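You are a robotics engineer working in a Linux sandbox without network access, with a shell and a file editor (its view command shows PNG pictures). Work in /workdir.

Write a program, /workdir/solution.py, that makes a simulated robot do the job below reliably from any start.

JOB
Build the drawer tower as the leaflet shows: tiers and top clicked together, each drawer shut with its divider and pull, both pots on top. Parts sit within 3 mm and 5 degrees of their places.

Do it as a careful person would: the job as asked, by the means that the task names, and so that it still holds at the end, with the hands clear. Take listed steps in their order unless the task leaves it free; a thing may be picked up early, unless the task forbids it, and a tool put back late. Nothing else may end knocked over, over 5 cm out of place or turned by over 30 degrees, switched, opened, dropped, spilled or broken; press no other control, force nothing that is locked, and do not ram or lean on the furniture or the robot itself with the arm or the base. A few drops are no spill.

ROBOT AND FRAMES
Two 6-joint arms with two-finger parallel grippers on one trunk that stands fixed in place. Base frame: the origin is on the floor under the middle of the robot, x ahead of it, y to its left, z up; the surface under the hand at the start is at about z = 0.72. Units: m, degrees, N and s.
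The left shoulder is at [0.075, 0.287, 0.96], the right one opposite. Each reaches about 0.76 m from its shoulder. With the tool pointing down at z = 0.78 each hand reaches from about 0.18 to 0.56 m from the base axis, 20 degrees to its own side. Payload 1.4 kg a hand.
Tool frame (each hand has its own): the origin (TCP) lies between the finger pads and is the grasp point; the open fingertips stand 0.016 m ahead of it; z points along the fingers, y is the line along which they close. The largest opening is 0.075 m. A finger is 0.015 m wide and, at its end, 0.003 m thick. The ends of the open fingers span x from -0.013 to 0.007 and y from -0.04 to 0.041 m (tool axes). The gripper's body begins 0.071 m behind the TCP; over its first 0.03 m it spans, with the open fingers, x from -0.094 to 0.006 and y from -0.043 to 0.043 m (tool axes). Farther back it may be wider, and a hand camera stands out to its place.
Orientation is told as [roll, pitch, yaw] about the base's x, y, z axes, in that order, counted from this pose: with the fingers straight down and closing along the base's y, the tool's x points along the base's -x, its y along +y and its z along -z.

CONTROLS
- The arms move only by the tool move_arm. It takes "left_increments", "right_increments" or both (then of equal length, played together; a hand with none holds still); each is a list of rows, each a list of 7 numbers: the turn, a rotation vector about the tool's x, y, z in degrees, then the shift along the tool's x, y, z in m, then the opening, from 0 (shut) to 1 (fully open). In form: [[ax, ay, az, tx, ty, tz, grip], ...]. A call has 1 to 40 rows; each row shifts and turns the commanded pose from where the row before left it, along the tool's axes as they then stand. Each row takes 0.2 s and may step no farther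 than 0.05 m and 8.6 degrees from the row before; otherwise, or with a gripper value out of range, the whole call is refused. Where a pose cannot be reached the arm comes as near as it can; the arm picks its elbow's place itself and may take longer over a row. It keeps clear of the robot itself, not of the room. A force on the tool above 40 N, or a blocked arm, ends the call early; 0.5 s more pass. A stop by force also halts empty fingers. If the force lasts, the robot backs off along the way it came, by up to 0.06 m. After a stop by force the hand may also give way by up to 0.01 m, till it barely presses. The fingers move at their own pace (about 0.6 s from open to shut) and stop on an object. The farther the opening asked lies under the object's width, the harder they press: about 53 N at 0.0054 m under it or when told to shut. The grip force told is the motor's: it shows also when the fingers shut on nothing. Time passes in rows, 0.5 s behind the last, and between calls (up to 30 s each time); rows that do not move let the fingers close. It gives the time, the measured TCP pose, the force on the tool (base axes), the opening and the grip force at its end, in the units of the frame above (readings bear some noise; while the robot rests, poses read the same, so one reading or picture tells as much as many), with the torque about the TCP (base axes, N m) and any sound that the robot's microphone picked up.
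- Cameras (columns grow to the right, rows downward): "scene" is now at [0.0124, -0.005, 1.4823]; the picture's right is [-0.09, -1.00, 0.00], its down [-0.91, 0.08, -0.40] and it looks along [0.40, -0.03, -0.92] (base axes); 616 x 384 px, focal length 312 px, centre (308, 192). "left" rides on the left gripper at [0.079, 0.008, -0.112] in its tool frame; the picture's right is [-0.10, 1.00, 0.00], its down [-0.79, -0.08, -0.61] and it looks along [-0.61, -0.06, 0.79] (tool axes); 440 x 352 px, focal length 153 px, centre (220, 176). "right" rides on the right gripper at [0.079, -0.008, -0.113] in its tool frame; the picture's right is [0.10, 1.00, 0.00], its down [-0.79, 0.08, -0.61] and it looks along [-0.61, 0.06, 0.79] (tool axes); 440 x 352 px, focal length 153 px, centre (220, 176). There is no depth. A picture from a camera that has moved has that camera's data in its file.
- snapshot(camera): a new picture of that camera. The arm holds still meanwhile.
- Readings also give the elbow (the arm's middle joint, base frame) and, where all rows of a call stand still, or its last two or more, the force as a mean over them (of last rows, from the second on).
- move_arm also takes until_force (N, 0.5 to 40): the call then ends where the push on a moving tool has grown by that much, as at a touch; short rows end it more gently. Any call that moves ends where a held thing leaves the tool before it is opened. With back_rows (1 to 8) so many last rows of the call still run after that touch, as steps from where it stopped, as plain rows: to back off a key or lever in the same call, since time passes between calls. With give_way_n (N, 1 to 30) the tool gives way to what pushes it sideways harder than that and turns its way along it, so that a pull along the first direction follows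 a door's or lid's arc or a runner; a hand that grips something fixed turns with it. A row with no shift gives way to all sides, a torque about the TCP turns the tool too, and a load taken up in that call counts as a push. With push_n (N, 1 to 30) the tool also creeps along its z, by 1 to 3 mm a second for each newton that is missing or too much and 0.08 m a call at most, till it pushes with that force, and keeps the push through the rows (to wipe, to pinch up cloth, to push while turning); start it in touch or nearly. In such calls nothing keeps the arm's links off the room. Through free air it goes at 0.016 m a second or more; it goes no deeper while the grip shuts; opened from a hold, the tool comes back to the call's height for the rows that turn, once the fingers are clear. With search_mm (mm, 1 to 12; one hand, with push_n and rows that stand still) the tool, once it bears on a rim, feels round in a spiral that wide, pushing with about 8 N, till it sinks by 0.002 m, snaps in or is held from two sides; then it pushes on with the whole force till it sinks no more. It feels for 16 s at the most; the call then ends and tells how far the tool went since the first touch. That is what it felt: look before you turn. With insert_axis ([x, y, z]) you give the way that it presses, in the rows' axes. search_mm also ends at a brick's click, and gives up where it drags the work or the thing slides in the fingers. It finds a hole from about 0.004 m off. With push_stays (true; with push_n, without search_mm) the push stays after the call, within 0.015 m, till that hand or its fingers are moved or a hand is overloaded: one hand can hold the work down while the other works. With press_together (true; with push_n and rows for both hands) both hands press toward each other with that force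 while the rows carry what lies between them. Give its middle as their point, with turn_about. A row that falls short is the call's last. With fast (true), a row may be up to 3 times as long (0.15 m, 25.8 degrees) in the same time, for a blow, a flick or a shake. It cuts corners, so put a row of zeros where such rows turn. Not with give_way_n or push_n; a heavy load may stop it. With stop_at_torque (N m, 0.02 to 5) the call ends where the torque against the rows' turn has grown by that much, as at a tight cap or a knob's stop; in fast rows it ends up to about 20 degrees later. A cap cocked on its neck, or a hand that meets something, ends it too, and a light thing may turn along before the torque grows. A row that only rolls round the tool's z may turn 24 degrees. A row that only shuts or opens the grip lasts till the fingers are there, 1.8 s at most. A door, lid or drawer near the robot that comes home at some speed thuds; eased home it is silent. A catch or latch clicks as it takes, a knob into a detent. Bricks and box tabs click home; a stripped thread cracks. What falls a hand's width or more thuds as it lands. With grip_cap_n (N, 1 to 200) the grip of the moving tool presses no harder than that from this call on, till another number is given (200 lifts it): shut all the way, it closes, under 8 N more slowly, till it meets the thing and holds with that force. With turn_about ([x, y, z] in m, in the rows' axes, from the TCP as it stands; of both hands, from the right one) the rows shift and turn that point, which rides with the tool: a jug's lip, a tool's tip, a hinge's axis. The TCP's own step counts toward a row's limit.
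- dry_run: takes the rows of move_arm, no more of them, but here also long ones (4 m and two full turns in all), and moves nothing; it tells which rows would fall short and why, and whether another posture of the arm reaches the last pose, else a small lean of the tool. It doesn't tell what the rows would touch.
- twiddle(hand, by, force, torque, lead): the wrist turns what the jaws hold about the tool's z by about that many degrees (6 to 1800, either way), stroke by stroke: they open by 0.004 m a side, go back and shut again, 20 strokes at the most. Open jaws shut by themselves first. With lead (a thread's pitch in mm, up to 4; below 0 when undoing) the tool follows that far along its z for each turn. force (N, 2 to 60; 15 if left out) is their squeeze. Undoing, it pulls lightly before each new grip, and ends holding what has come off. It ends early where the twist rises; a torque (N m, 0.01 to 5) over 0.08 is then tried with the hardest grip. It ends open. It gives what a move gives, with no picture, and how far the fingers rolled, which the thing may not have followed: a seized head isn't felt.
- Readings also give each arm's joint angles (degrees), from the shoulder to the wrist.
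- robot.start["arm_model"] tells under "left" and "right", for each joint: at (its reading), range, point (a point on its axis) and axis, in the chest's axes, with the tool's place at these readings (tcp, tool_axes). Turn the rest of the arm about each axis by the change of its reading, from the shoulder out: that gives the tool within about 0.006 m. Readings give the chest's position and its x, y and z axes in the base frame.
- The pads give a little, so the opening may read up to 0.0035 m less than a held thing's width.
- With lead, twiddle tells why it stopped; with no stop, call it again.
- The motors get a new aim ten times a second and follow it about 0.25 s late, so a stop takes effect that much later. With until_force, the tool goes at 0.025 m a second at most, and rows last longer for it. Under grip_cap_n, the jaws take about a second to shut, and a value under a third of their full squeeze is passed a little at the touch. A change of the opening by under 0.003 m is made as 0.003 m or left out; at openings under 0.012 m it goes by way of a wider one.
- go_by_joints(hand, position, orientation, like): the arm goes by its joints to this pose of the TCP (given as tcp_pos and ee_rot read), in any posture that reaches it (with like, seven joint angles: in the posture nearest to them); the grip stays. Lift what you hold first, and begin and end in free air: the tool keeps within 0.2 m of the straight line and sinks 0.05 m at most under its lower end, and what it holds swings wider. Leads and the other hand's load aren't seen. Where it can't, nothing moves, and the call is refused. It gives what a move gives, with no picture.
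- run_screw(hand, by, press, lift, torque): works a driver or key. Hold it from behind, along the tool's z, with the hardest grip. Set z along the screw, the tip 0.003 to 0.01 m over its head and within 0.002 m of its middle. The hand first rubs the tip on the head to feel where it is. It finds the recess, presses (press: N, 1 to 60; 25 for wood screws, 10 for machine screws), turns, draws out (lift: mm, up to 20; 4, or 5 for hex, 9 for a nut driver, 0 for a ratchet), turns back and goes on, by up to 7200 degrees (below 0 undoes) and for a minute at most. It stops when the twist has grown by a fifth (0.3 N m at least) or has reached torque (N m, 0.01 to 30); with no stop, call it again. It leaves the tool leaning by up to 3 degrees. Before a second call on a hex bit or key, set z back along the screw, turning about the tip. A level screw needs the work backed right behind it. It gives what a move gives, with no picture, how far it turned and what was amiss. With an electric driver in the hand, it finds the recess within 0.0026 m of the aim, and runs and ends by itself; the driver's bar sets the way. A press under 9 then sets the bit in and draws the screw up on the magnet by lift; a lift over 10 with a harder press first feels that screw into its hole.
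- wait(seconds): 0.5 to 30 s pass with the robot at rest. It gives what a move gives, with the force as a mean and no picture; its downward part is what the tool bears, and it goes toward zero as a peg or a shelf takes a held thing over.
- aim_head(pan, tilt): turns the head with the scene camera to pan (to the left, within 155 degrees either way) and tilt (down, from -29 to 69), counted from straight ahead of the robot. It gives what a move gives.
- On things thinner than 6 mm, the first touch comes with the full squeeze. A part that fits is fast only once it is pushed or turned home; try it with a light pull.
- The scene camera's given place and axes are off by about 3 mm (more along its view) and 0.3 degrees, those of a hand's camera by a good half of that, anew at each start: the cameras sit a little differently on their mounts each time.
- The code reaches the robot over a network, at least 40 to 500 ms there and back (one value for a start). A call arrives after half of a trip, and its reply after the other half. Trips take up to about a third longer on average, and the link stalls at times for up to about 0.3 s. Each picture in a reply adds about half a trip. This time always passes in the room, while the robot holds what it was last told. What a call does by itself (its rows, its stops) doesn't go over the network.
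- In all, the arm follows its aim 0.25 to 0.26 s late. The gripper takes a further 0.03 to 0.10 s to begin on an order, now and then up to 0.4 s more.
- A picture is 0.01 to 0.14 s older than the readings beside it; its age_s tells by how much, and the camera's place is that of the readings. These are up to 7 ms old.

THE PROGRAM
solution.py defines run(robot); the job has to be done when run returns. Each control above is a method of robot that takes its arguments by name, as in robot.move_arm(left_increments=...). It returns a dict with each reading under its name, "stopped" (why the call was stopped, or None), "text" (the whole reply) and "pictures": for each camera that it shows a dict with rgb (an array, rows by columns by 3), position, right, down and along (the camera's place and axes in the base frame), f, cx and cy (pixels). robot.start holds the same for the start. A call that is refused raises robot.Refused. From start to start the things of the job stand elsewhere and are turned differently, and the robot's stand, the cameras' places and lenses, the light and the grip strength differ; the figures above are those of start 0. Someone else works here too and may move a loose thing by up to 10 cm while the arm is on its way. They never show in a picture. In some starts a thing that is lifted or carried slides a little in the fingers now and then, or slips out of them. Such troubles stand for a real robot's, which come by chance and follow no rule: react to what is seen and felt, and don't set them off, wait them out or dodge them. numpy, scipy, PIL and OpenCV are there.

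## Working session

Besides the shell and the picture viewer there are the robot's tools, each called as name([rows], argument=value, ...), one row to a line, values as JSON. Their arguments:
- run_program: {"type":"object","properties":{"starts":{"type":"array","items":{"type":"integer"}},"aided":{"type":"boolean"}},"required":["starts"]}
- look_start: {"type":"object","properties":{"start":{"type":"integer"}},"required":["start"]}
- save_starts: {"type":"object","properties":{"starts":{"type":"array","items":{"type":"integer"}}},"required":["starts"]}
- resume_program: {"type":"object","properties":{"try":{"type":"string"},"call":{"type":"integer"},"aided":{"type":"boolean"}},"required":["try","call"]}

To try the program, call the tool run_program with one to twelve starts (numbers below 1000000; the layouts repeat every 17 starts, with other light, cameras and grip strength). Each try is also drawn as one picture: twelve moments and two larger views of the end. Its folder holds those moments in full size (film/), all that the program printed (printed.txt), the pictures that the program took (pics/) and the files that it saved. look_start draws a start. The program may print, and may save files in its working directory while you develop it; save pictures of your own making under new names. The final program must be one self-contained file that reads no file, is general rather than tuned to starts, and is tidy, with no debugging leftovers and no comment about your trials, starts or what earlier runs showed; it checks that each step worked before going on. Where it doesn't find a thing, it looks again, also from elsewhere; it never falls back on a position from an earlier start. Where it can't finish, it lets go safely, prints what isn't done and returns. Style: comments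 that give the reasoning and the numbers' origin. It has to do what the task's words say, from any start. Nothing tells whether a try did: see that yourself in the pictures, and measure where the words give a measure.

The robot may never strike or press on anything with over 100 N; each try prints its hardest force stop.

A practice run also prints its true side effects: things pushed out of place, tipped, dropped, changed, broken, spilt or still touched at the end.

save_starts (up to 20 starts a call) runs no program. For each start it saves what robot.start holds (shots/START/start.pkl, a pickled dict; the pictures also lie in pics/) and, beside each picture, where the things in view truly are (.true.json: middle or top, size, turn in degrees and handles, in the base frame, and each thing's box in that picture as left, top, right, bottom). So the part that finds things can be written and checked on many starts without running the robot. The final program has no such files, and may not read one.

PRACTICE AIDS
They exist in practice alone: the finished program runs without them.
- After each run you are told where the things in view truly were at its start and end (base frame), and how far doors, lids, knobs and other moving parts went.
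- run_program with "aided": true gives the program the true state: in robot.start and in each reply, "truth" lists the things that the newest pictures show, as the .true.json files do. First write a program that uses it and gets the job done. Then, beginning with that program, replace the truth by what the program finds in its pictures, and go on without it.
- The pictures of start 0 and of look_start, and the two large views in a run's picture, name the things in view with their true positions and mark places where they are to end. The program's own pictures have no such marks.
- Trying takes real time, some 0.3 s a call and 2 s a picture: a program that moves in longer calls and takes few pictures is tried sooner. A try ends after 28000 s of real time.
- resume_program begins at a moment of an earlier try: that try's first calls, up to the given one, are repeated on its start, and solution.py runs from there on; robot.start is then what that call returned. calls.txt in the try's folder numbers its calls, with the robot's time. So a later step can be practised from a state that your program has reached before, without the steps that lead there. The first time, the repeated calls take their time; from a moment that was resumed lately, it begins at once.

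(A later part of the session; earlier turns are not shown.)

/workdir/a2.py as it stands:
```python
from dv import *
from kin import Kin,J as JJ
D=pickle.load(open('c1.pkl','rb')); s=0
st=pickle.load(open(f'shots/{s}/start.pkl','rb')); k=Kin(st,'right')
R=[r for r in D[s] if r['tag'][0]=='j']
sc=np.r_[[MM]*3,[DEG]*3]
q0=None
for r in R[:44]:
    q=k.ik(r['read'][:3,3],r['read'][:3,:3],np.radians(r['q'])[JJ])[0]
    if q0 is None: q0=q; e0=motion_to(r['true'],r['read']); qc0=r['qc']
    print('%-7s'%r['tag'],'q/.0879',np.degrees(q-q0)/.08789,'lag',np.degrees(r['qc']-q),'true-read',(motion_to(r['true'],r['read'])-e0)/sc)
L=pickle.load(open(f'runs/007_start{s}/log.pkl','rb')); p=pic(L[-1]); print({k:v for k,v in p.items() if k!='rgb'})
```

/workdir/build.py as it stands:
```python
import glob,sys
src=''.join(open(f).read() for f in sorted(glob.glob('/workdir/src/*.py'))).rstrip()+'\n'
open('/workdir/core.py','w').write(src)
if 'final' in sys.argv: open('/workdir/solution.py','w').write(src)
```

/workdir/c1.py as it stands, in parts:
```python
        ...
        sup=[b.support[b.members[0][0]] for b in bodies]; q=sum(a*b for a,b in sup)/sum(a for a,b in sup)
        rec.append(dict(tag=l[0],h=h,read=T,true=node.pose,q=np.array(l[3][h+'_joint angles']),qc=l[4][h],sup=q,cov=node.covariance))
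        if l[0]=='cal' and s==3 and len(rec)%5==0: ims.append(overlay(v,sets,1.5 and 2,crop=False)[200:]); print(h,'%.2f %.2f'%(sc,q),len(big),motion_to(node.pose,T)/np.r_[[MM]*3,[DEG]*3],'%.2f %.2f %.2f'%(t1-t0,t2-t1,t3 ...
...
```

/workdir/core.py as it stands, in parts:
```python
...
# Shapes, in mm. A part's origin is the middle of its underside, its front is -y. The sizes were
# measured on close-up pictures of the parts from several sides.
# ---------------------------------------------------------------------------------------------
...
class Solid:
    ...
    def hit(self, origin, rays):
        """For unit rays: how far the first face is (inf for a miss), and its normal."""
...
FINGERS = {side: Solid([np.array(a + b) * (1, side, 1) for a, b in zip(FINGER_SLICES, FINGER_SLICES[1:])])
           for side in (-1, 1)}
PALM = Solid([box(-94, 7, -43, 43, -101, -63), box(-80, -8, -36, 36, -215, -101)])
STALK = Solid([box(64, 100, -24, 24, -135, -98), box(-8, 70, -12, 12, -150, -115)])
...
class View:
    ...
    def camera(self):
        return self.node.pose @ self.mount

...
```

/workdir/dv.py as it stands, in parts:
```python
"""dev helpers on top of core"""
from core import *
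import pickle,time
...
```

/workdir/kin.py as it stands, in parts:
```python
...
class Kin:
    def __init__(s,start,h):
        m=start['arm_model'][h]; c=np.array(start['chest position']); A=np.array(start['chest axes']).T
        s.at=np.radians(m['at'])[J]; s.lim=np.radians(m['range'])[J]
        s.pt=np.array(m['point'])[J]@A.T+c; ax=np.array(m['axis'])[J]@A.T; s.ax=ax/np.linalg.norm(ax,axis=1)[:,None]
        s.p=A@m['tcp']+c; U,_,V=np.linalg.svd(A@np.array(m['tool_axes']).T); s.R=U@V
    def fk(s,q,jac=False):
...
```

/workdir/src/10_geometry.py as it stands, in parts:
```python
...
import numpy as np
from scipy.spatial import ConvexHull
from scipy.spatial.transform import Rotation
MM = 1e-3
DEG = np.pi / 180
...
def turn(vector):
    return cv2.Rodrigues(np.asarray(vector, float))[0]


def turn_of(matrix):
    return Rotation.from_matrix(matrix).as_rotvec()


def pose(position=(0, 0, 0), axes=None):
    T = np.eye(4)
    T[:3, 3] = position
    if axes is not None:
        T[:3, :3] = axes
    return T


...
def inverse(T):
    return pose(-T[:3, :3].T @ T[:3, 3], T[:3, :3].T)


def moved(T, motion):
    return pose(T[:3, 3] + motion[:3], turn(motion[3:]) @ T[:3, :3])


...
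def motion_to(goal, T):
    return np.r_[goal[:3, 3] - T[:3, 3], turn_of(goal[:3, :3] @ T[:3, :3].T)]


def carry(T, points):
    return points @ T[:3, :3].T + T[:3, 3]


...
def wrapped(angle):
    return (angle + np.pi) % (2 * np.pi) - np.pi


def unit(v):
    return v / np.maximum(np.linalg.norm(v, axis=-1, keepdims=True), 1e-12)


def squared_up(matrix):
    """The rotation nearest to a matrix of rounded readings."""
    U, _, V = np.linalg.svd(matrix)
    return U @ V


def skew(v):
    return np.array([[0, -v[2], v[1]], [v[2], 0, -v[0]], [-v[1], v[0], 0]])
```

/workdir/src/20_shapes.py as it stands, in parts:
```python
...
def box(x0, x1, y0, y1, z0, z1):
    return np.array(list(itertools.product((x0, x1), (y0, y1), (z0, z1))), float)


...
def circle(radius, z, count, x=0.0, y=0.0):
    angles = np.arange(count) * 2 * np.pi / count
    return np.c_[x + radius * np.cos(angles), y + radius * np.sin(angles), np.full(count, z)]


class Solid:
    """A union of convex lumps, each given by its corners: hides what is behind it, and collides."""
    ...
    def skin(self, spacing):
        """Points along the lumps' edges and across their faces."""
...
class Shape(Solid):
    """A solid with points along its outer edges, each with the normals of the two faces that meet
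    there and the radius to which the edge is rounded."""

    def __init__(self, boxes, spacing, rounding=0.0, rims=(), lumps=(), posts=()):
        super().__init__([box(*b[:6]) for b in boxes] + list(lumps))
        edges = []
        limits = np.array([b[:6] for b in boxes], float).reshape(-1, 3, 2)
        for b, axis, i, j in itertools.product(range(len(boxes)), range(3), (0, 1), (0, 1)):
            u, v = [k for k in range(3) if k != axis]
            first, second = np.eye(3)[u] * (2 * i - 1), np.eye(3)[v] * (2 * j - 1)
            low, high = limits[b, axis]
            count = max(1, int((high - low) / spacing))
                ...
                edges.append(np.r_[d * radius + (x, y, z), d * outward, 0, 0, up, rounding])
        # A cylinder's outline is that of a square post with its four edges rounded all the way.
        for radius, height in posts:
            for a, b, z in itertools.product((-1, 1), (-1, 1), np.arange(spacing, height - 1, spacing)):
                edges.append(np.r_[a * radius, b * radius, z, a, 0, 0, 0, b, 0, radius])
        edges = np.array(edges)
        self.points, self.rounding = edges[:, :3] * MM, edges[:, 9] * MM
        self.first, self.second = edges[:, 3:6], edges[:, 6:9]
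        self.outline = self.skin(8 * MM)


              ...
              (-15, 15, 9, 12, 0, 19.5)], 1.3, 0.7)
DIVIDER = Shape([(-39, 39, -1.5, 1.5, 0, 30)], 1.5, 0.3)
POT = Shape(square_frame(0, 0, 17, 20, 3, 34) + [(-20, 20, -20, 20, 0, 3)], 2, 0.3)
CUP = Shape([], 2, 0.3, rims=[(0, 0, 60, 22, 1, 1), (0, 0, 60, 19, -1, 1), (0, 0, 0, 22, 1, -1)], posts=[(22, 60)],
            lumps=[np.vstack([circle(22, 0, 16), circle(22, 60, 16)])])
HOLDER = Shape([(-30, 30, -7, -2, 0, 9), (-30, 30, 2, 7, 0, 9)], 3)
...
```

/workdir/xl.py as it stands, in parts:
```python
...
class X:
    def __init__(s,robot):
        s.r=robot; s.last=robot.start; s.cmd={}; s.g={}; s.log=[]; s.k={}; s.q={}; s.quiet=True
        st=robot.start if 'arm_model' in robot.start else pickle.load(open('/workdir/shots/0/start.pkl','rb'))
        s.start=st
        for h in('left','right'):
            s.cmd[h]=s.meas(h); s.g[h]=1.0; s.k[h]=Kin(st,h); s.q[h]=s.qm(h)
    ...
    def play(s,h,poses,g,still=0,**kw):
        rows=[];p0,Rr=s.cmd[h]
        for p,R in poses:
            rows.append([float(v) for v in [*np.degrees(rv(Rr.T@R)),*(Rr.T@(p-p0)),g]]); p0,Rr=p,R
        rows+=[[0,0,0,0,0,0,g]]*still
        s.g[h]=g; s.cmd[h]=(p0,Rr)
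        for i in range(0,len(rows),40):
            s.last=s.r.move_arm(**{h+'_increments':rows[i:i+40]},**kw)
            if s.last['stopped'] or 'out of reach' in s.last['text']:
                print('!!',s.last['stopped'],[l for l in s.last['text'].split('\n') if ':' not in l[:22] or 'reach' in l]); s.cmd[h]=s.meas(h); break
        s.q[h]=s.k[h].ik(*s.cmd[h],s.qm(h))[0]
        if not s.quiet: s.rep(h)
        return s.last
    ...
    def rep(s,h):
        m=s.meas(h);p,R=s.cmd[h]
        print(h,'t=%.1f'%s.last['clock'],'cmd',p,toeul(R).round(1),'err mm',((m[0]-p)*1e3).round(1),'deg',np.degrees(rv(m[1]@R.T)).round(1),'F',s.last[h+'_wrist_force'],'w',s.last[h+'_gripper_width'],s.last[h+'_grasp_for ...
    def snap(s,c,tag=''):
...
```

```bash
cd /workdir && cp core.py core_old.py && sed -i 's/from core import/from core_old import/' dv.py && cp dv.py dv_old.py && sed -i 's/from dv import/from dv_old import/' c1.py c2.py a2.py && python3 - <<'EOF'
import re
s=open('src/10_geometry.py').read()
s=s.replace("from scipy.spatial import ConvexHull","from scipy.linalg import block_diag\nfrom scipy.spatial import ConvexHull")
s=s.replace('''def skew(v):
    return np.array([[0, -v[2], v[1]], [v[2], 0, -v[0]], [-v[1], v[0], 0]])
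''','''def skew(v):
    return np.array([[0, -v[2], v[1]], [v[2], 0, -v[0]], [-v[1], v[0], 0]])


def lever(offset):
    """Turns a small motion about one origin into the same motion about an origin that far away."""
    matrix = np.eye(6)
    matrix[:3, 3:] = -skew(offset)
    return matrix


def spread(mm, degrees):
    """Standard deviations along and about three axes."""
    return np.r_[np.ones(3) * mm * MM, np.ones(3) * degrees * DEG]


def turned_about(point, vector):
    R = turn(vector)
    return pose(point - R @ point, R)
''')
open('src/10_geometry.py','w').write(s)
EOF
cat > src/25_belief.py <<'EOF'
# ---------------------------------------------------------------------------------------------
# The belief: a Kalman filter over the poses of all parts and the errors of arms and cameras.
# ---------------------------------------------------------------------------------------------

class Belief:
    """One vector with one covariance, so that a picture of one thing corrects all that is tied to it."""

    def __init__(self):
        self.values, self.covariance, self.frames = np.zeros(0), np.zeros((0, 0)), []

    def enrol(self, frame, deviations):
        slot = len(self.values) + np.arange(len(deviations))
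        self.values = np.r_[self.values, np.zeros(len(slot))]
        self.covariance = block_diag(self.covariance, np.diag(deviations ** 2))
        self.frames.append(frame)
        return slot

    def set(self, values):
        self.values = values
        for frame in sorted(self.frames, key=Frame.depth):
            frame.refresh()

    def mix(self, slot, rows, noise):
        """The errors in a slot become these combinations of all errors, plus fresh noise."""
        self.covariance[slot] = rows @ self.covariance
        self.covariance[:, slot] = self.covariance @ rows.T
        self.covariance[slot, slot] += noise ** 2


class Frame:
    """An estimated pose that rides on a carrier (None for the base). Its errors are counted along
    and about its own axes; its jacobian tells how it moves with each value of the belief."""

    def __init__(self, belief, anchor, deviations, carrier=None):
        self.belief, self.anchor, self.carrier = belief, anchor, carrier
        self.slot = belief.enrol(self, deviations)

    def depth(self):
        return self.carrier.depth() + 1 if self.carrier else 0

    def refresh(self):
        error = self.belief.values[self.slot]
        self.local = self.anchor @ pose(error[:3], turn(error[3:]))
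        self.pose = self.carrier.pose @ self.local if self.carrier else self.local
        self.jacobian = self.share_of(self.carrier)
        self.jacobian[:3, self.slot[:3]] = self.jacobian[3:, self.slot[3:]] = self.pose[:3, :3]

    def share_of(self, other):
        if other is None:
            return np.zeros((6, len(self.belief.values)))
        return lever(self.pose[:3, 3] - other.pose[:3, 3]) @ other.jacobian

    def against(self, other):
        """The jacobian of this frame's motion as seen from the other."""
        return self.jacobian - self.share_of(other)

    def put(self, T, deviations, carrier=None, remembered=0.0):
        """Sets the frame at pose T on a carrier. Along the axes marked in remembered, T derives from
        the estimate so far and inherits its errors."""
        rows = np.kron(np.eye(2), T[:3, :3].T) @ self.against(carrier)
        self.belief.mix(self.slot, rows * (np.ones(6) * remembered)[:, None], deviations)
        self.anchor, self.carrier = inverse(carrier.pose) @ T if carrier else T, carrier
        values = self.belief.values.copy()
        values[self.slot] = 0
        self.belief.set(values)

    def loosen(self, deviations):
        self.belief.covariance[self.slot, self.slot] += deviations ** 2

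    def doubt(self, other):
        """The standard deviations of its motion as seen from the other frame, in base axes."""
        rows = self.against(other)
        return np.sqrt(np.einsum('ij,ij->i', rows @ self.belief.covariance, rows))


class Thing(Frame):
    """A part of the kit, or a fixed thing that is only in the way."""

    def __init__(self, belief, name, shape, colour):
        super().__init__(belief, np.eye(4), np.zeros(6))
        self.name, self.shape, self.colour = name, shape, colour
        self.found = False

    @property
    def solid(self):
        return self.shape, self.pose, self.colour


EOF
cat > src/30_vision.py <<'EOF'
# ---------------------------------------------------------------------------------------------
# Vision: the edges of the known shapes are laid over the edges in the pictures.
# ---------------------------------------------------------------------------------------------

# Each colour as (ln red/green, ln blue/green), which shading leaves alone.
COLOURS = {'board': (-0.18, 0.25), 'purple': (0.12, 0.54), 'pink': (0.55, 0.31), 'teal': (-0.72, -0.05),
           'yellow': (0.12, -1.05), 'blue': (-0.60, 0.58), 'orange': (0.70, -0.90), 'green': (-1.10, -1.00),
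           'grey': (-0.03, 0.00), 'wood': (0.20, -0.38)}
EDGE_NOISE = 0.5  # px; several times the grain's effect, as neighbouring points share their errors
SHAPE_NOISE = np.diag(spread(0.15, 0.1) ** 2)  # no picture tells a pose better than the shapes are known


def sigmoid(x):
    return 1 / (1 + np.exp(-np.clip(x, -30, 30)))


def lookup(image, pixels, method=cv2.INTER_LINEAR):
    shape = pixels.shape[:-1]
    pixels = pixels.reshape(-1, shape[-1], 2).astype(np.float32)
    values = cv2.remap(image, pixels, None, method, borderMode=cv2.BORDER_REPLICATE)
    return values.reshape(shape + image.shape[2:])


def camera_pose(picture):
    return pose(picture['position'], squared_up(np.array([picture['right'], picture['down'], picture['along']]).T))


class View:
    """A picture, with the frame of its camera and the share of each colour in each pixel."""

    def __init__(self, picture, frame):
        self.rgb, self.frame = np.asarray(picture['rgb'], np.float32), frame
        self.f, self.centre = picture['f'], np.array([picture['cx'], picture['cy']]) - 0.5
        smooth = cv2.GaussianBlur(self.rgb, (0, 0), 0.7)
        logs = np.log(smooth + 4)
        chroma = np.dstack([logs[..., 0] - logs[..., 1], logs[..., 2] - logs[..., 1]])
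        # The board is the commonest dull blue; it tells the colour cast and the exposure.
        cast, level = np.zeros(2, np.float32), 48.0
        for width in (0.16, 0.10, 0.08):
            on_board = np.linalg.norm(chroma - cast - COLOURS['board'], axis=2) < width
            if on_board.mean() > 0.03:
                cast = (np.median(chroma[on_board], 0) - COLOURS['board']).clip(-0.08, 0.08).astype(np.float32)
                level = np.median(smooth[on_board, 1])
        chroma -= cast
        # Gloss bleaches a colour, so it may lie anywhere on a stretch of its line from grey.
        odds = {}
        for name, colour in COLOURS.items():
            colour = np.float32(colour)
            least, most = (1, 1) if name in ('grey', 'wood') else (0.8, 1.2) if name == 'board' else (0.65, 2)
            along = np.clip(chroma @ colour / (colour @ colour), least, most)
            miss = ((chroma - along[..., None] * colour) ** 2).sum(2)
            odds[name] = 1 / (miss + 0.004) ** 3
        total = sum(odds.values())
        self.share = {name: value / total for name, value in odds.items()}
        self.brightness = smooth[..., 1] / level
        self.share['grey'] *= sigmoid((self.brightness - 0.8) * 12)  # the gripper is grey too, but dark
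        self.slopes = [cv2.Sobel(smooth, -1, *order) / 8 for order in ((1, 0), (0, 1))]

    @property
    def eye(self):
        return self.frame.pose[:3, 3]

    def local(self, points):
        return (points - self.eye) @ self.frame.pose[:3, :3]

    def project(self, points):
        local = self.local(points)
        return local[..., :2] / np.maximum(local[..., 2:], 1e-3) * self.f + self.centre

    def rays(self, pixels):
        return unit(np.c_[(pixels - self.centre) / self.f, np.ones(len(pixels))]) @ self.frame.pose[:3, :3].T

    def pixel_size(self, point):
        return np.linalg.norm(point - self.eye) / self.f

    def inside(self, pixels, border=4):
        return ((pixels > border) & (pixels < np.array(self.rgb.shape[1::-1]) - 1 - border)).all(-1)

    def first_hits(self, pixels, solids):
        """Per pixel: the depth, the index among solids and the normal of the nearest surface."""
        rays = self.rays(pixels)
        depth, owner, normal = np.full(len(rays), np.inf), np.full(len(rays), -1), np.zeros((len(rays), 3))
        for index, (solid, T, _) in enumerate(solids):
            offset = carry(T, solid.middle) - self.eye
            near = np.flatnonzero(offset @ offset - (rays @ offset).clip(0) ** 2 < solid.radius ** 2)
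            if len(near):
                d, n = solid.hit(carry(inverse(T), self.eye), rays[near] @ T[:3, :3])
                closer = d < depth[near]
                near = near[closer]
                depth[near], owner[near], normal[near] = d[closer], index, n[closer] @ T[:3, :3].T
        return depth, owner, normal


class Edges:
    """The edge points that a view should show of a thing at pose T, among other solids."""

    def __init__(self, view, thing, T, others, most=None):
        self.view, self.thing, self.own = view, thing, view.share[thing.colour]
        shape = thing.shape
        chosen = slice(None, None, max(1, len(shape.points) // most) if most else 1)
        first, second, radius = shape.first[chosen], shape.second[chosen], shape.rounding[chosen, None]
        axis = shape.points[chosen] - radius * (first + second)
        sight = unit(carry(inverse(T), view.eye) - axis)
        a, b = (first * sight).sum(1, keepdims=True), (second * sight).sum(1, keepdims=True)
        # With one face turned away the edge is an outline, which touches the rounding at a tangent;
        # with both in sight it is a crease, seen at the rounding's middle.
        outline = a * b < 0
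        outward = unit(np.where(outline, np.abs(b) * first + np.abs(a) * second, first + second))
        self.points, self.tangents, self.outline = axis + radius * outward, np.cross(first, second), outline[:, 0]
        pixels, self.normals, stretch = self.drawn(T)
        side = ((view.project(carry(T, self.points + 1e-4 * outward)) - pixels) * self.normals).sum(1)
        self.tangents[side < 0] *= -1  # so that each normal in the picture points away from the thing
        self.normals[side < 0] *= -1
        local = view.local(carry(T, self.points))
        reach = np.linalg.norm(local, axis=1)
        keep = (np.maximum(a, b)[:, 0] > 0.02) & (self.outline | (radius[:, 0] < 1 * MM))
        keep &= view.inside(pixels) & (local[:, 2] > 0.02) & (stretch * reach / view.f > 0.3)
        self.select(keep)
        pixels, reach = pixels[keep], reach[keep]

        solids = [(shape, T, thing.colour)] + others
        probes = pixels[None] + np.array([-2.0, -0.8, 0.8, 2.0, 0.0])[:, None, None] * self.normals
        depth, owner, normal = view.first_hits(probes.reshape(-1, 2), solids)
        depth, owner, normal = depth.reshape(5, -1), owner.reshape(5, -1), normal.reshape(5, -1, 3)
        same = np.array([colour == thing.colour for _, _, colour in solids] + [False])[owner]
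        self.border = self.outline & same[1] & ~same[2] & ~same[3]
        self.alone = np.all([(owner[i] == owner[i + 1]) & (np.linalg.norm(normal[i] - normal[i + 1], axis=1) < 0.6)
                             for i in (0, 2)], 0)
        # What stands in front may lie a little elsewhere than believed, so keep off its borders.
        self.select((depth[4] > reach - 2.5 * MM) & ~((owner > 0) & (depth < reach - 3 * MM)).any(0))

    def __len__(self):
        return len(self.points)

    def select(self, keep):
        for name in ('points', 'tangents', 'normals', 'outline', 'border', 'alone'):
            if hasattr(self, name):
                setattr(self, name, getattr(self, name)[keep])

    def drawn(self, T):
        """Where the points fall in the picture, the edges' normals there, and px per m along them."""
        pixels = self.view.project(carry(T, self.points))
        along = self.view.project(carry(T, self.points + 1e-4 * self.tangents)) - pixels
        return pixels, unit(along)[:, ::-1] * (1, -1), np.linalg.norm(along, axis=1) / 1e-4

    def scores(self, T, shifts):
        """How well the picture bears out pose T with each of many shifts, from 0 to about 1."""
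        if len(self) < 4:
            return np.zeros(len(shifts))
        pixels = self.view.project(carry(T, self.points)[:, None] + shifts)
        normals = self.drawn(T)[1][:, None]
        slope = sum(lookup(s, pixels) * normals[..., k, None] for k, s in enumerate(self.view.slopes))
        strength = np.minimum(np.linalg.norm(slope, axis=2) / 8, 1)
        within = lookup(self.own, pixels - 1.5 * normals)
        contrast = (within - lookup(self.own, pixels + 1.5 * normals))[self.border].sum(0) / max(self.border.sum(), 10)
        return 0.6 * contrast + 0.5 * (strength * within).mean(0)

    def measure(self, reach):
        """Finds each point's edge within reach pixels, as the steepest step in colour."""
        pixels, self.normals, _ = self.drawn(self.thing.pose)
        offsets = np.arange(-reach - 0.75, reach + 0.76, 0.25)
        line = pixels[:, None] + offsets[:, None] * self.normals[:, None]
        along = (self.normals[:, ::-1] * (-1, 1))[:, None]
        profile = sum(lookup(self.view.rgb, line + k * along, cv2.INTER_CUBIC) for k in (-1, 0, 1)) / 3
        steep = np.linalg.norm(profile[:, 4:] - profile[:, :-4], axis=2)
        offsets, line = offsets[3:-3], line[:, 3:-3]
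        before, peak, after = steep[:, :-2], steep[:, 1:-1], steep[:, 2:]
        step = 1.5 * self.normals[:, None]
        within, without = lookup(self.own, line - step), lookup(self.own, line + step)
        fitting = np.where(self.border[:, None], within * (1.25 - without), np.maximum(within, without)) + 0.02
        merit = (peak > before) * (peak >= after) * np.minimum(peak, 30) * fitting
        merit *= np.exp(-1.2 * (offsets / reach) ** 2)
        best = np.arange(len(pixels)), merit.argmax(1)
        a, b, c = before[best], peak[best], after[best]
        offset = offsets[best[1]] + 0.125 * (a - c) / np.minimum(a - 2 * b + c, -1e-6)
        self.found = pixels + offset[:, None] * self.normals
        self.weights = (merit[best] > 0) * np.clip((b - 5) / 15, 0, 1) * np.minimum(2 * fitting[best], 1)
        # A thin wall's edges could be taken for each other, so wide searches use the borders alone.
        self.weights *= np.where(self.border, 1, 0.4 if reach < 2 else 0.03) * np.where(self.alone, 1, 0.4)

    def misses(self):
        """The points' misses in px, and their change with a motion of the thing against the camera."""
        view, T = self.view, self.thing.pose
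        world = carry(T, self.points)
        local = view.local(world)
        pull = np.c_[self.normals, -(self.normals * local[:, :2]).sum(1) / local[:, 2]] * view.f / local[:, 2:]
        pull = pull @ view.frame.pose[:3, :3].T
        return ((view.project(world) - self.found) * self.normals).sum(1), np.c_[pull, np.cross(world - T[:3, 3], pull)]

    def support(self):
        """The share of the border points that lie on an edge of the right colour."""
        hits = (np.abs(self.misses()[0]) < 0.7) & (self.weights > 0.1)
        return hits[self.border].sum() / max(self.border.sum(), 1)


def search(view, things, others, pivot, radius, turns):
    """Tries the things together at a grid of shifts in the pivot's xy plane and at turns about its z.
    Returns (score, transform) of the best shift for each turn, the best first."""
    pitch = 1.5 * view.pixel_size(pivot[:3, 3])
    axis = np.arange(-int(radius / pitch), int(radius / pitch) + 1) * pitch
    shifts = np.array([(x, y, 0) for x in axis for y in axis if np.hypot(x, y) <= radius]) @ pivot[:3, :3].T
    results, drawn_at = [], np.inf
    for angle in turns:
        spin = turned_about(pivot[:3, 3], angle * pivot[:3, 2])
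        poses = [spin @ thing.pose for thing in things]
        if abs(angle - drawn_at) > 9 * DEG:
            solids = [(thing.shape, T, thing.colour) for thing, T in zip(things, poses)]
            sets = [Edges(view, thing, poses[i], solids[:i] + solids[i + 1:] + others, 300)
                    for i, thing in enumerate(things)]
            drawn_at = angle
        scores = sum(edges.scores(T, shifts) * len(edges) for edges, T in zip(sets, poses))
        scores = scores / max(1, sum(map(len, sets)))
        results.append((scores.max(), pose(shifts[scores.argmax()]) @ spin))
    return sorted(results, key=lambda result: -result[0])


def fit(view, things, solids_besides, guesses=None, reaches=(3, 2, 1.5, 1)):
    """Updates the belief so that the things' drawn edges lie on the seen ones. A guess is a transform
    that a search found for a thing; it only sets where the fit starts. Returns each thing's Edges."""
    belief = view.frame.belief
    prior, covariance = belief.values, belief.covariance

    def update(terms):
        H, g = np.zeros_like(covariance), np.zeros_like(prior)
        for thing, stiffness, slope in terms:
            rows = thing.against(view.frame)
            H += rows.T @ stiffness @ rows
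            g += rows.T @ slope
        system = np.eye(len(prior)) + covariance @ H
        belief.set(prior + np.linalg.solve(system, covariance @ (H @ (belief.values - prior) - g)))
        return system

    if guesses:
        stiffness = np.diag(spread(1, 1) ** -2)
        update([(thing, stiffness, -stiffness @ motion_to(guess @ thing.pose, thing.pose))
                for thing, guess in guesses.items()])
    for stage, reach in enumerate(reaches):
        if stage in (0, len(reaches) - 2):
            sets = [Edges(view, thing, thing.pose, solids_besides([thing])) for thing in things]
            sets = [edges for edges in sets if len(edges)]
        for edges in sets:
            edges.measure(reach)
        for softness in (0.6, 0.3, 0.25):
            terms = []
            for edges in sets:
                miss, rows = edges.misses()
                weighted = rows.T * edges.weights / (1 + (miss / (softness * reach)) ** 2) / EDGE_NOISE ** 2
                damping = np.linalg.inv(np.eye(6) + weighted @ rows @ SHAPE_NOISE)
                terms.append((edges.thing, damping @ weighted @ rows, damping @ weighted @ miss))
            system = update(terms)
    posterior = np.linalg.solve(system, covariance)
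    belief.covariance = (posterior + posterior.T) / 2
    return {edges.thing: edges for edges in sets}


EOF
cat > src/40_arm.py <<'EOF'
# ---------------------------------------------------------------------------------------------
# The arms. "Angles" are those of the links, which differ from what the motors read.
# ---------------------------------------------------------------------------------------------

JOINTS = [0, 1, 3, 4, 5, 6]  # of the seven readings, the third belongs to no joint
FINGERS_DOWN = np.diag([-1.0, 1.0, -1.0])
FULL_OPENING = 0.075
# Measured in free air: how far friction keeps each motor behind its aim, the play between motor and
# link to either side (only the unloaded first joint shows it), the trunk's lean, and how far each
# joint gives per metre that the gripper's weight has of leverage on it.
LAG = np.array([0.16, 0.33, 0.25, 0.2, 0.22, 0.25]) * DEG
PLAY = np.array([0.13, 0, 0, 0, 0, 0]) * DEG
LEAN = np.array([0, -1.1 * DEG, 0])
SAG = np.array([0, 0.7, 1.5, 5, 10, 10]) * DEG
GRIPPER_WEIGHT_AT = np.array([-0.03, 0, -0.11])
UNEXPLAINED = np.array([0.07, 0.04, 0.06, 0.1, 0.1, 0.15]) * DEG  # what that model leaves, anew after a move


class Chain:
    """The arm's kinematics, for many sets of angles at once."""

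    def __init__(self, start, side):
        model = start['arm_model'][side]
        chest = pose(start['chest position'], np.array(start['chest axes']).T)
        self.zero, self.limits = np.radians(model['at'])[JOINTS], np.radians(model['range'])[JOINTS]
        self.points = carry(chest, np.array(model['point'])[JOINTS])
        self.axes = unit(np.array(model['axis'])[JOINTS] @ chest[:3, :3].T)
        self.tool = chest @ pose(model['tcp'], squared_up(np.array(model['tool_axes']).T))
        self.twists = np.array([np.r_[np.c_[skew(axis), np.cross(point, axis)], [np.zeros(4)]]
                                for axis, point in zip(self.axes, self.points)])

    def forward(self, angles):
        """The tool's poses, and their motion with each joint."""
        change = (angles - self.zero)[..., None, None]
        steps = np.eye(4) + np.sin(change) * self.twists + (1 - np.cos(change)) * (self.twists @ self.twists)
        for joint in range(1, 6):
            steps[..., joint, :, :] = steps[..., joint - 1, :, :] @ steps[..., joint, :, :]
        T = steps[..., 5, :, :] @ self.tool
        axes = (steps[..., :3, :3] @ self.axes[:, :, None])[..., 0]
        points = (steps[..., :3, :3] @ self.points[:, :, None])[..., 0] + steps[..., :3, 3]
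        return T, np.concatenate([np.cross(axes, T[..., None, :3, 3] - points), axes], -1).swapaxes(-1, -2)

    def usual_angles(self, goals):
        """A start for solve: elbow up, the wrist straight, turned and rolled toward the goals."""
        wrist = goals[:, :3, 3] - 0.15 * goals[:, :3, 2] - self.points[0]
        home = self.tool[:3, 3] - self.points[0]
        angles = np.tile(np.radians([0, 30, 85, 60, 90, 0]), (len(goals), 1))
        angles[:, 0] = self.zero[0] + self.axes[0, 2] * (np.arctan2(wrist[:, 1], wrist[:, 0]) - np.arctan2(*home[1::-1]))
        T, jacobian = self.forward(angles)
        left = T[:, :3, :3].swapaxes(1, 2) @ goals[:, :3, :3]
        sense = (jacobian[:, 3:, 5] * T[:, :3, 2]).sum(1)
        angles[:, 5] = sense * np.arctan2(left[:, 1, 0] - left[:, 0, 1], left[:, 0, 0] + left[:, 1, 1])
        return angles

    def solve(self, goals, near=None):
        """The angles for each goal, and how far they stay inside the joints' ranges (-1 if it is missed)."""
        angles = self.usual_angles(goals) if near is None else np.ones((len(goals), 1)) * near
        unsolved = np.arange(len(goals))
        for _ in range(16):
            T, jacobian = self.forward(angles[unsolved])
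            miss = np.c_[goals[unsolved, :3, 3] - T[:, :3, 3], turn_of(goals[unsolved, :3, :3] @ T[:, :3, :3].swapaxes(1, 2))]
            across = jacobian.swapaxes(1, 2)
            step = np.linalg.solve(across @ jacobian + 1e-5 * np.eye(6), across @ miss[..., None])[..., 0]
            angles[unsolved] += step / np.maximum(np.abs(step).max(1, keepdims=True) / 0.5, 1)
            unsolved = unsolved[np.abs(miss).max(1) > 3e-5]
            if not len(unsolved):
                break
        angles[:, 5] = wrapped(angles[:, 5])
        margin = np.minimum(angles - self.limits[:, 0], self.limits[:, 1] - angles).min(1)
        margin[unsolved] = -1
        return angles, margin


class Hand(Frame):
    """Where the tool truly is. Its values: each joint's offset, sag and passing error, and the shift and
    turn of the arm's foot. The deviations are those that pictures of the parts showed between arms."""

    def __init__(self, belief, chain, motors):
        deviations = np.r_[np.array([0.3, 1, 1, 3, 3, 3]) * DEG, np.array([0, 1.5, 2.5, 2, 3, 3]) * DEG, UNEXPLAINED,
                           spread((8, 5, 4), (0.4, 0.3, 0.3))]
        super().__init__(belief, np.eye(4), deviations)
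        self.chain, self.motors, self.play = chain, motors, np.zeros(6)

    def leverage(self, angles):
        T, jacobian = self.chain.forward(angles)
        arm = (T[..., :3, :3] @ GRIPPER_WEIGHT_AT)[..., None]
        return jacobian[..., 4, :] * arm[..., 0, :] - jacobian[..., 3, :] * arm[..., 1, :] - jacobian[..., 2, :]

    def misreading(self, angles):
        """By how much the links' angles exceed the motors', play aside."""
        offset, sag, passing, _ = self.belief.values[self.slot].reshape(4, 6)
        return offset + passing + (SAG + sag) * self.leverage(angles)

    def refresh(self):
        error, foot = self.belief.values[self.slot[18:]], self.chain.points[0]
        self.foot = pose(error[:3]) @ turned_about(foot, LEAN + error[3:])
        self.angles = self.motors + self.play + self.misreading(self.motors)
        T, jacobian = self.chain.forward(self.angles)
        self.pose = self.foot @ T
        self.jacobian = self.share_of(None)
        self.jacobian[:, self.slot] = np.c_[jacobian, jacobian * self.leverage(self.motors), jacobian, lever(T[:3, 3] - foot)]

    def advance(self, track):
        """Takes note of the motors' angles in the order in which they were passed."""
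        travel = 0.0
        for motors in track:
            self.play = np.clip(self.play - (motors - self.motors), -PLAY, PLAY)
            travel += np.abs(motors - self.motors).max()
            self.motors = motors
        kept, slot = np.exp(-travel / (8 * DEG)), self.slot[12:18]
        self.belief.mix(slot, kept * np.eye(len(self.belief.values))[slot], np.sqrt(1 - kept ** 2) * UNEXPLAINED)
        values = self.belief.values.copy()
        values[slot] *= kept
        self.belief.set(values)

    def poses(self, angles):
        return self.foot @ self.chain.forward(angles)[0]

    def solve(self, goals, near=None):
        return self.chain.solve(inverse(self.foot) @ np.asarray(goals), near)


class Arm:
    """Moves one arm through given link angles, making up for friction and play."""

    def __init__(self, robot, belief, side):
        self.robot, self.side, self.reply = robot, side, robot.start
        self.chain = Chain(robot.start, side)
        self.hand = Hand(belief, self.chain, self.read_motors())
        self.mount = inverse(self.read_pose()) @ camera_pose(robot.start['pictures'][side])
        self.camera = Frame(belief, self.mount, spread((1.7, 1.7, 2.2), 0.2), self.hand)
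        self.held, self.opening = None, FULL_OPENING
        # The aim is what the motors were last told, heading the way each last went (-1 to 1), and
        # droop what lies between aim and motors besides friction, as from a load.
        self.aim, self.heading, self.droop = self.hand.motors, np.zeros(6), np.zeros(6)
        self.goal, self.in_step = self.hand.angles, True

    def reading(self, name):
        return self.reply[self.side + '_' + name]

    def read_pose(self):
        R = Rotation.from_euler('xyz', self.reading('ee_rot'), degrees=True).as_matrix()
        return pose(self.reading('tcp_pos'), R @ FINGERS_DOWN)

    def read_motors(self):
        """The pose reads finer than the joint angles do, so these are worked out from it."""
        return self.chain.solve(self.read_pose()[None], np.radians(self.reading('joint angles'))[JOINTS])[0][0]

    def note(self, reply, track=()):
        self.reply = reply
        self.hand.advance([*track, self.read_motors()])

    def solids(self):
        T, half = self.hand.pose, self.reading('gripper_width') / 2
        return [(PALM, T, None), (STALK, T, None)] + [(FINGERS[s], T @ pose((0, s * half, 0)), None) for s in (-1, 1)]

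    def picture(self):
        picture = self.robot.snapshot(camera=self.side)['pictures'][self.side]
        tool = camera_pose(picture) @ inverse(self.mount)
        self.hand.advance(self.chain.solve(tool[None], self.hand.motors)[0])
        return View(picture, self.camera)

    def rows_for(self, path, pace, extra):
        """Cuts a path into steps; returns the motors' angles, their aims and the heading at the end."""
        angles, heading, track, aims = self.goal, self.heading, [], []
        for target, more in zip(path, extra):
            here, there = self.chain.forward(np.array([angles, target]))[0]
            motion = motion_to(there, here)
            count = max(np.linalg.norm(motion[:3]) / pace, np.linalg.norm(motion[3:]) / (6.5 * DEG),
                        np.abs(target - angles).max() / (6.5 * DEG), 1)
            heading = np.clip(heading + (target - angles) / (0.04 * DEG), -1, 1)
            steps = np.linspace(angles, target, int(np.ceil(count)) + 1)[1:]
            motors = steps - self.hand.misreading(steps) + PLAY * heading
            track += list(motors)
            aims += list(motors + LAG * heading + self.droop + more)
            angles = target
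        return track, aims, heading

    def increments(self, aims):
        poses = self.chain.forward(np.array([self.aim, *aims]))[0]
        steps = [inverse(a) @ b for a, b in zip(poses, poses[1:])]
        return [np.r_[np.degrees(turn_of(T[:3, :3])), T[:3, 3], self.opening / FULL_OPENING].tolist() for T in steps]

    def follow(self, path, pace=0.035, free=True, extra=None, **options):
        """Goes through a list of angles, pace metres a row at most. Tells whether all rows ran."""
        track, aims, heading = self.rows_for(path, pace, np.zeros((len(path), 6)) if extra is None else extra)
        for first in range(0, len(aims), 40):
            part = slice(first, first + 40)
            reply = self.robot.move_arm(**{self.side + '_increments': self.increments(aims[part])}, **options)
            if reply['stopped'] or 'out of reach' in reply['text']:
                self.note(reply)
                self.lose_step()
                return False
            self.note(reply, track[part][:-1])
            self.aim = aims[part][-1]
        self.goal, self.heading = path[-1], heading
        if free:
            self.droop += 0.5 * (self.aim - self.hand.motors - LAG * heading - self.droop)
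        return True

    def lose_step(self):
        """After a stop the commanded pose is known only roughly: about where the arm is."""
        self.aim, self.goal, self.heading, self.in_step = self.hand.motors, self.hand.angles, np.zeros(6), False
        self.droop = np.zeros(6)

    def regain_step(self):
        """In free air: go_by_joints takes an absolute pose, which makes the commanded one known again."""
        if not self.in_step:
            self.aim = self.hand.motors
            T = self.chain.forward(self.aim)[0]
            angles = Rotation.from_matrix(T[:3, :3] @ FINGERS_DOWN).as_euler('xyz', degrees=True)
            self.note(self.robot.go_by_joints(hand=self.side, position=T[:3, 3].tolist(), orientation=angles.tolist(),
                                              like=self.reading('joint angles')))
            self.goal, self.heading, self.droop, self.in_step = self.hand.angles, np.zeros(6), np.zeros(6), True

    def line(self, *goals, spacing=0.01):
        """The angles for straight lines through these tool poses; None if out of reach."""
        poses = [self.hand.poses(self.goal)]
        for goal in goals:
            start = poses[-1]
            motion = motion_to(goal, start)
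            count = int(max(np.linalg.norm(motion[:3]) / spacing, np.linalg.norm(motion[3:]) / (4 * DEG))) + 1
            poses += [moved(start, motion * (i + 1) / count) for i in range(count)]
        angles, margin = self.hand.solve(poses[1:], self.goal)
        return list(angles) if margin.min() > 0 else None

    def grip(self, opening, **options):
        self.opening = opening
        rows = [[0, 0, 0, 0, 0, 0, opening / FULL_OPENING]]
        self.note(self.robot.move_arm(**{self.side + '_increments': rows}, **options))
        return self.reading('gripper_width')


EOF
python3 build.py && python3 -c "
from core import *
import pickle,time
st=pickle.load(open('shots/0/start.pkl','rb'))
class R: start=st
b=Belief(); a=[Arm(R,b,s) for s in('left','right')]; b.set(b.values)
np.set_printoptions(precision=3,suppress=True,linewidth=170)
for x in a:
    print(x.hand.pose[:3,3],x.read_pose()[:3,3],np.degrees(x.hand.motors),x.hand.doubt(None)/spread(1,1))
    rng=np.random.default_rng(0); q=np.radians(np.c_[rng.uniform(-60,60,1000),rng.uniform(0,80,1000),rng.uniform(30,130,1000),rng.uniform(0,85,1000),rng.uniform(50,130,1000),rng.uniform(-115,115,1000)])
    G=x.hand.poses(q); ok=G[:,2,2]<-.5; G=G[ok]; q=q[ok]; t=time.time(); qq,m=x.hand.solve(G); print(time.time()-t,len(G),(np.abs(qq-q).max(1)<.01).mean())
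"

```

```text
Traceback (most recent call last):
  File "<string>", line 6, in <module>
    b=Belief(); a=[Arm(R,b,s) for s in('left','right')]; b.set(b.values)
                   ~~~^^^^^^^
  File "/workdir/core.py", line 709, in __init__
    self.goal, self.in_step = self.hand.angles, True
                              ^^^^^^^^^^^^^^^^
AttributeError: 'Hand' object has no attribute 'angles'
```

```bash
cd /workdir && python3 - <<'EOF'
s=open('src/40_arm.py').read()
s=s.replace('''        self.goal, self.in_step = self.hand.angles, True

''','''        self.in_step = True

''')
a=s.index('    def rows_for'); b=s.index('    def increments')
s=s[:a]+'''    def aims_for(self, path, pace, extra):
        """The motors' aims for a path, cut into rows; also the heading at its end."""
        angles, heading, aims = self.hand.angles, self.heading, [self.aim]
        for target, more in zip(path, extra):
            heading = np.clip(heading + (target - angles) / (0.04 * DEG), -1, 1)
            aim = target - self.hand.misreading(target) + (PLAY + LAG) * heading + self.droop + more
            motion = motion_to(*self.chain.forward(np.array([aim, aims[-1]]))[0])
            turning = max(np.linalg.norm(motion[3:]), np.abs(aim - aims[-1]).max())
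            count = int(max(np.linalg.norm(motion[:3]) / pace, turning / (6.5 * DEG))) + 1
            aims += list(np.linspace(aims[-1], aim, count + 1)[1:])
            angles = target
        return aims[1:], heading

'''+s[b:]
s=s.replace("track, aims, heading = self.rows_for(path","aims, heading = self.aims_for(path")
s=s.replace("            self.note(reply, track[part][:-1])","            self.note(reply, aims[part][:-2] if free else ())")
s=s.replace("        self.goal, self.heading = path[-1], heading","        self.heading = heading")
s=s.replace('''        self.aim, self.goal, self.heading, self.in_step = self.hand.motors, self.hand.angles, np.zeros(6), False
        self.droop = np.zeros(6)''','''        self.aim, self.heading, self.droop, self.in_step = self.hand.motors, np.zeros(6), np.zeros(6), False''')
s=s.replace("            self.goal, self.heading, self.droop, self.in_step = self.hand.angles, np.zeros(6), np.zeros(6), True","            self.heading, self.droop, self.in_step = np.zeros(6), np.zeros(6), True")
s=s.replace("poses = [self.hand.poses(self.goal)]","poses = [self.hand.pose]").replace("self.hand.solve(poses[1:], self.goal)","self.hand.solve(poses[1:], self.hand.angles)")
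open('src/40_arm.py','w').write(s)
s=open('src/20_shapes.py').read()
s=s.replace("rims=(), lumps=(), posts=()):","rims=(), lumps=(), posts=(), period=360):")
s=s.replace('''there and the radius to which the edge is rounded."""''','''there and the radius to which the edge is rounded. Turned by its period, it is the same again."""''')
s=s.replace("        self.outline = self.skin(8 * MM)\n","        self.outline, self.period = self.skin(8 * MM), period * DEG\n")
s=s.replace("0, 30)], 1.5, 0.3)","0, 30)], 1.5, 0.3, period=180)").replace("0, 3)], 2, 0.3)","0, 3)], 2, 0.3, period=90)").replace("circle(22, 60, 16)])])","circle(22, 60, 16)])], period=1)")
s+='''# The plate that carries both arms, in the base frame.
PLATE = Solid([box(-200, 150, -400, 400, 880, 900)])


'''
s=s.replace("\n\n\n# The plate","\n# The plate")
open('src/20_shapes.py','w').write(s)
EOF
python3 - <<'EOF'
import pickle,numpy as np,cv2
from core_old import *
# where is the plate's front edge? intersect rays from several starts
for s in (0,3,7):
    L=pickle.load(open(f'/workdir/runs/007_start{s}/log.pkl','rb')); p=L[0][2]['pictures']['scene']
    px={0:[(82,267),(513,233),(556,364)],3:[(749-616,262),(1105-616,255),(717-616,377),(1125-616,360)],7:[(134,611-384),(517,656-384),(91,723-384)]}[s]
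    for u in px:
        r=np.array(p['along'])+np.array(p['right'])*(u[0]-308)/p['f']+np.array(p['down'])*(u[1]-192)/p['f']
        print(s,p['position'],[(p['position']+r*(z-p['position'][2])/r[2]).round(3) for z in (.895,)])
EOF
```

```text
0 [ 0.0124 -0.0051  1.4823] [array([0.15 , 0.404, 0.895])]
0 [ 0.0124 -0.0051  1.4823] [array([ 0.145, -0.416,  0.895])]
0 [ 0.0124 -0.0051  1.4823] [array([-0.079, -0.41 ,  0.895])]
3 [ 0.0172 -0.002   1.4863] [array([0.149, 0.401, 0.895])]
3 [ 0.0172 -0.002   1.4863] [array([ 0.139, -0.433,  0.895])]
3 [ 0.0172 -0.002   1.4863] [array([-0.069,  0.4  ,  0.895])]
3 [ 0.0172 -0.002   1.4863] [array([-0.066, -0.397,  0.895])]
7 [0.0134 0.0072 1.4833] [array([0.148, 0.408, 0.895])]
7 [0.0134 0.0072 1.4833] [array([ 0.15 , -0.408,  0.895])]
7 [0.0134 0.0072 1.4833] [array([-0.071,  0.406,  0.895])]
```

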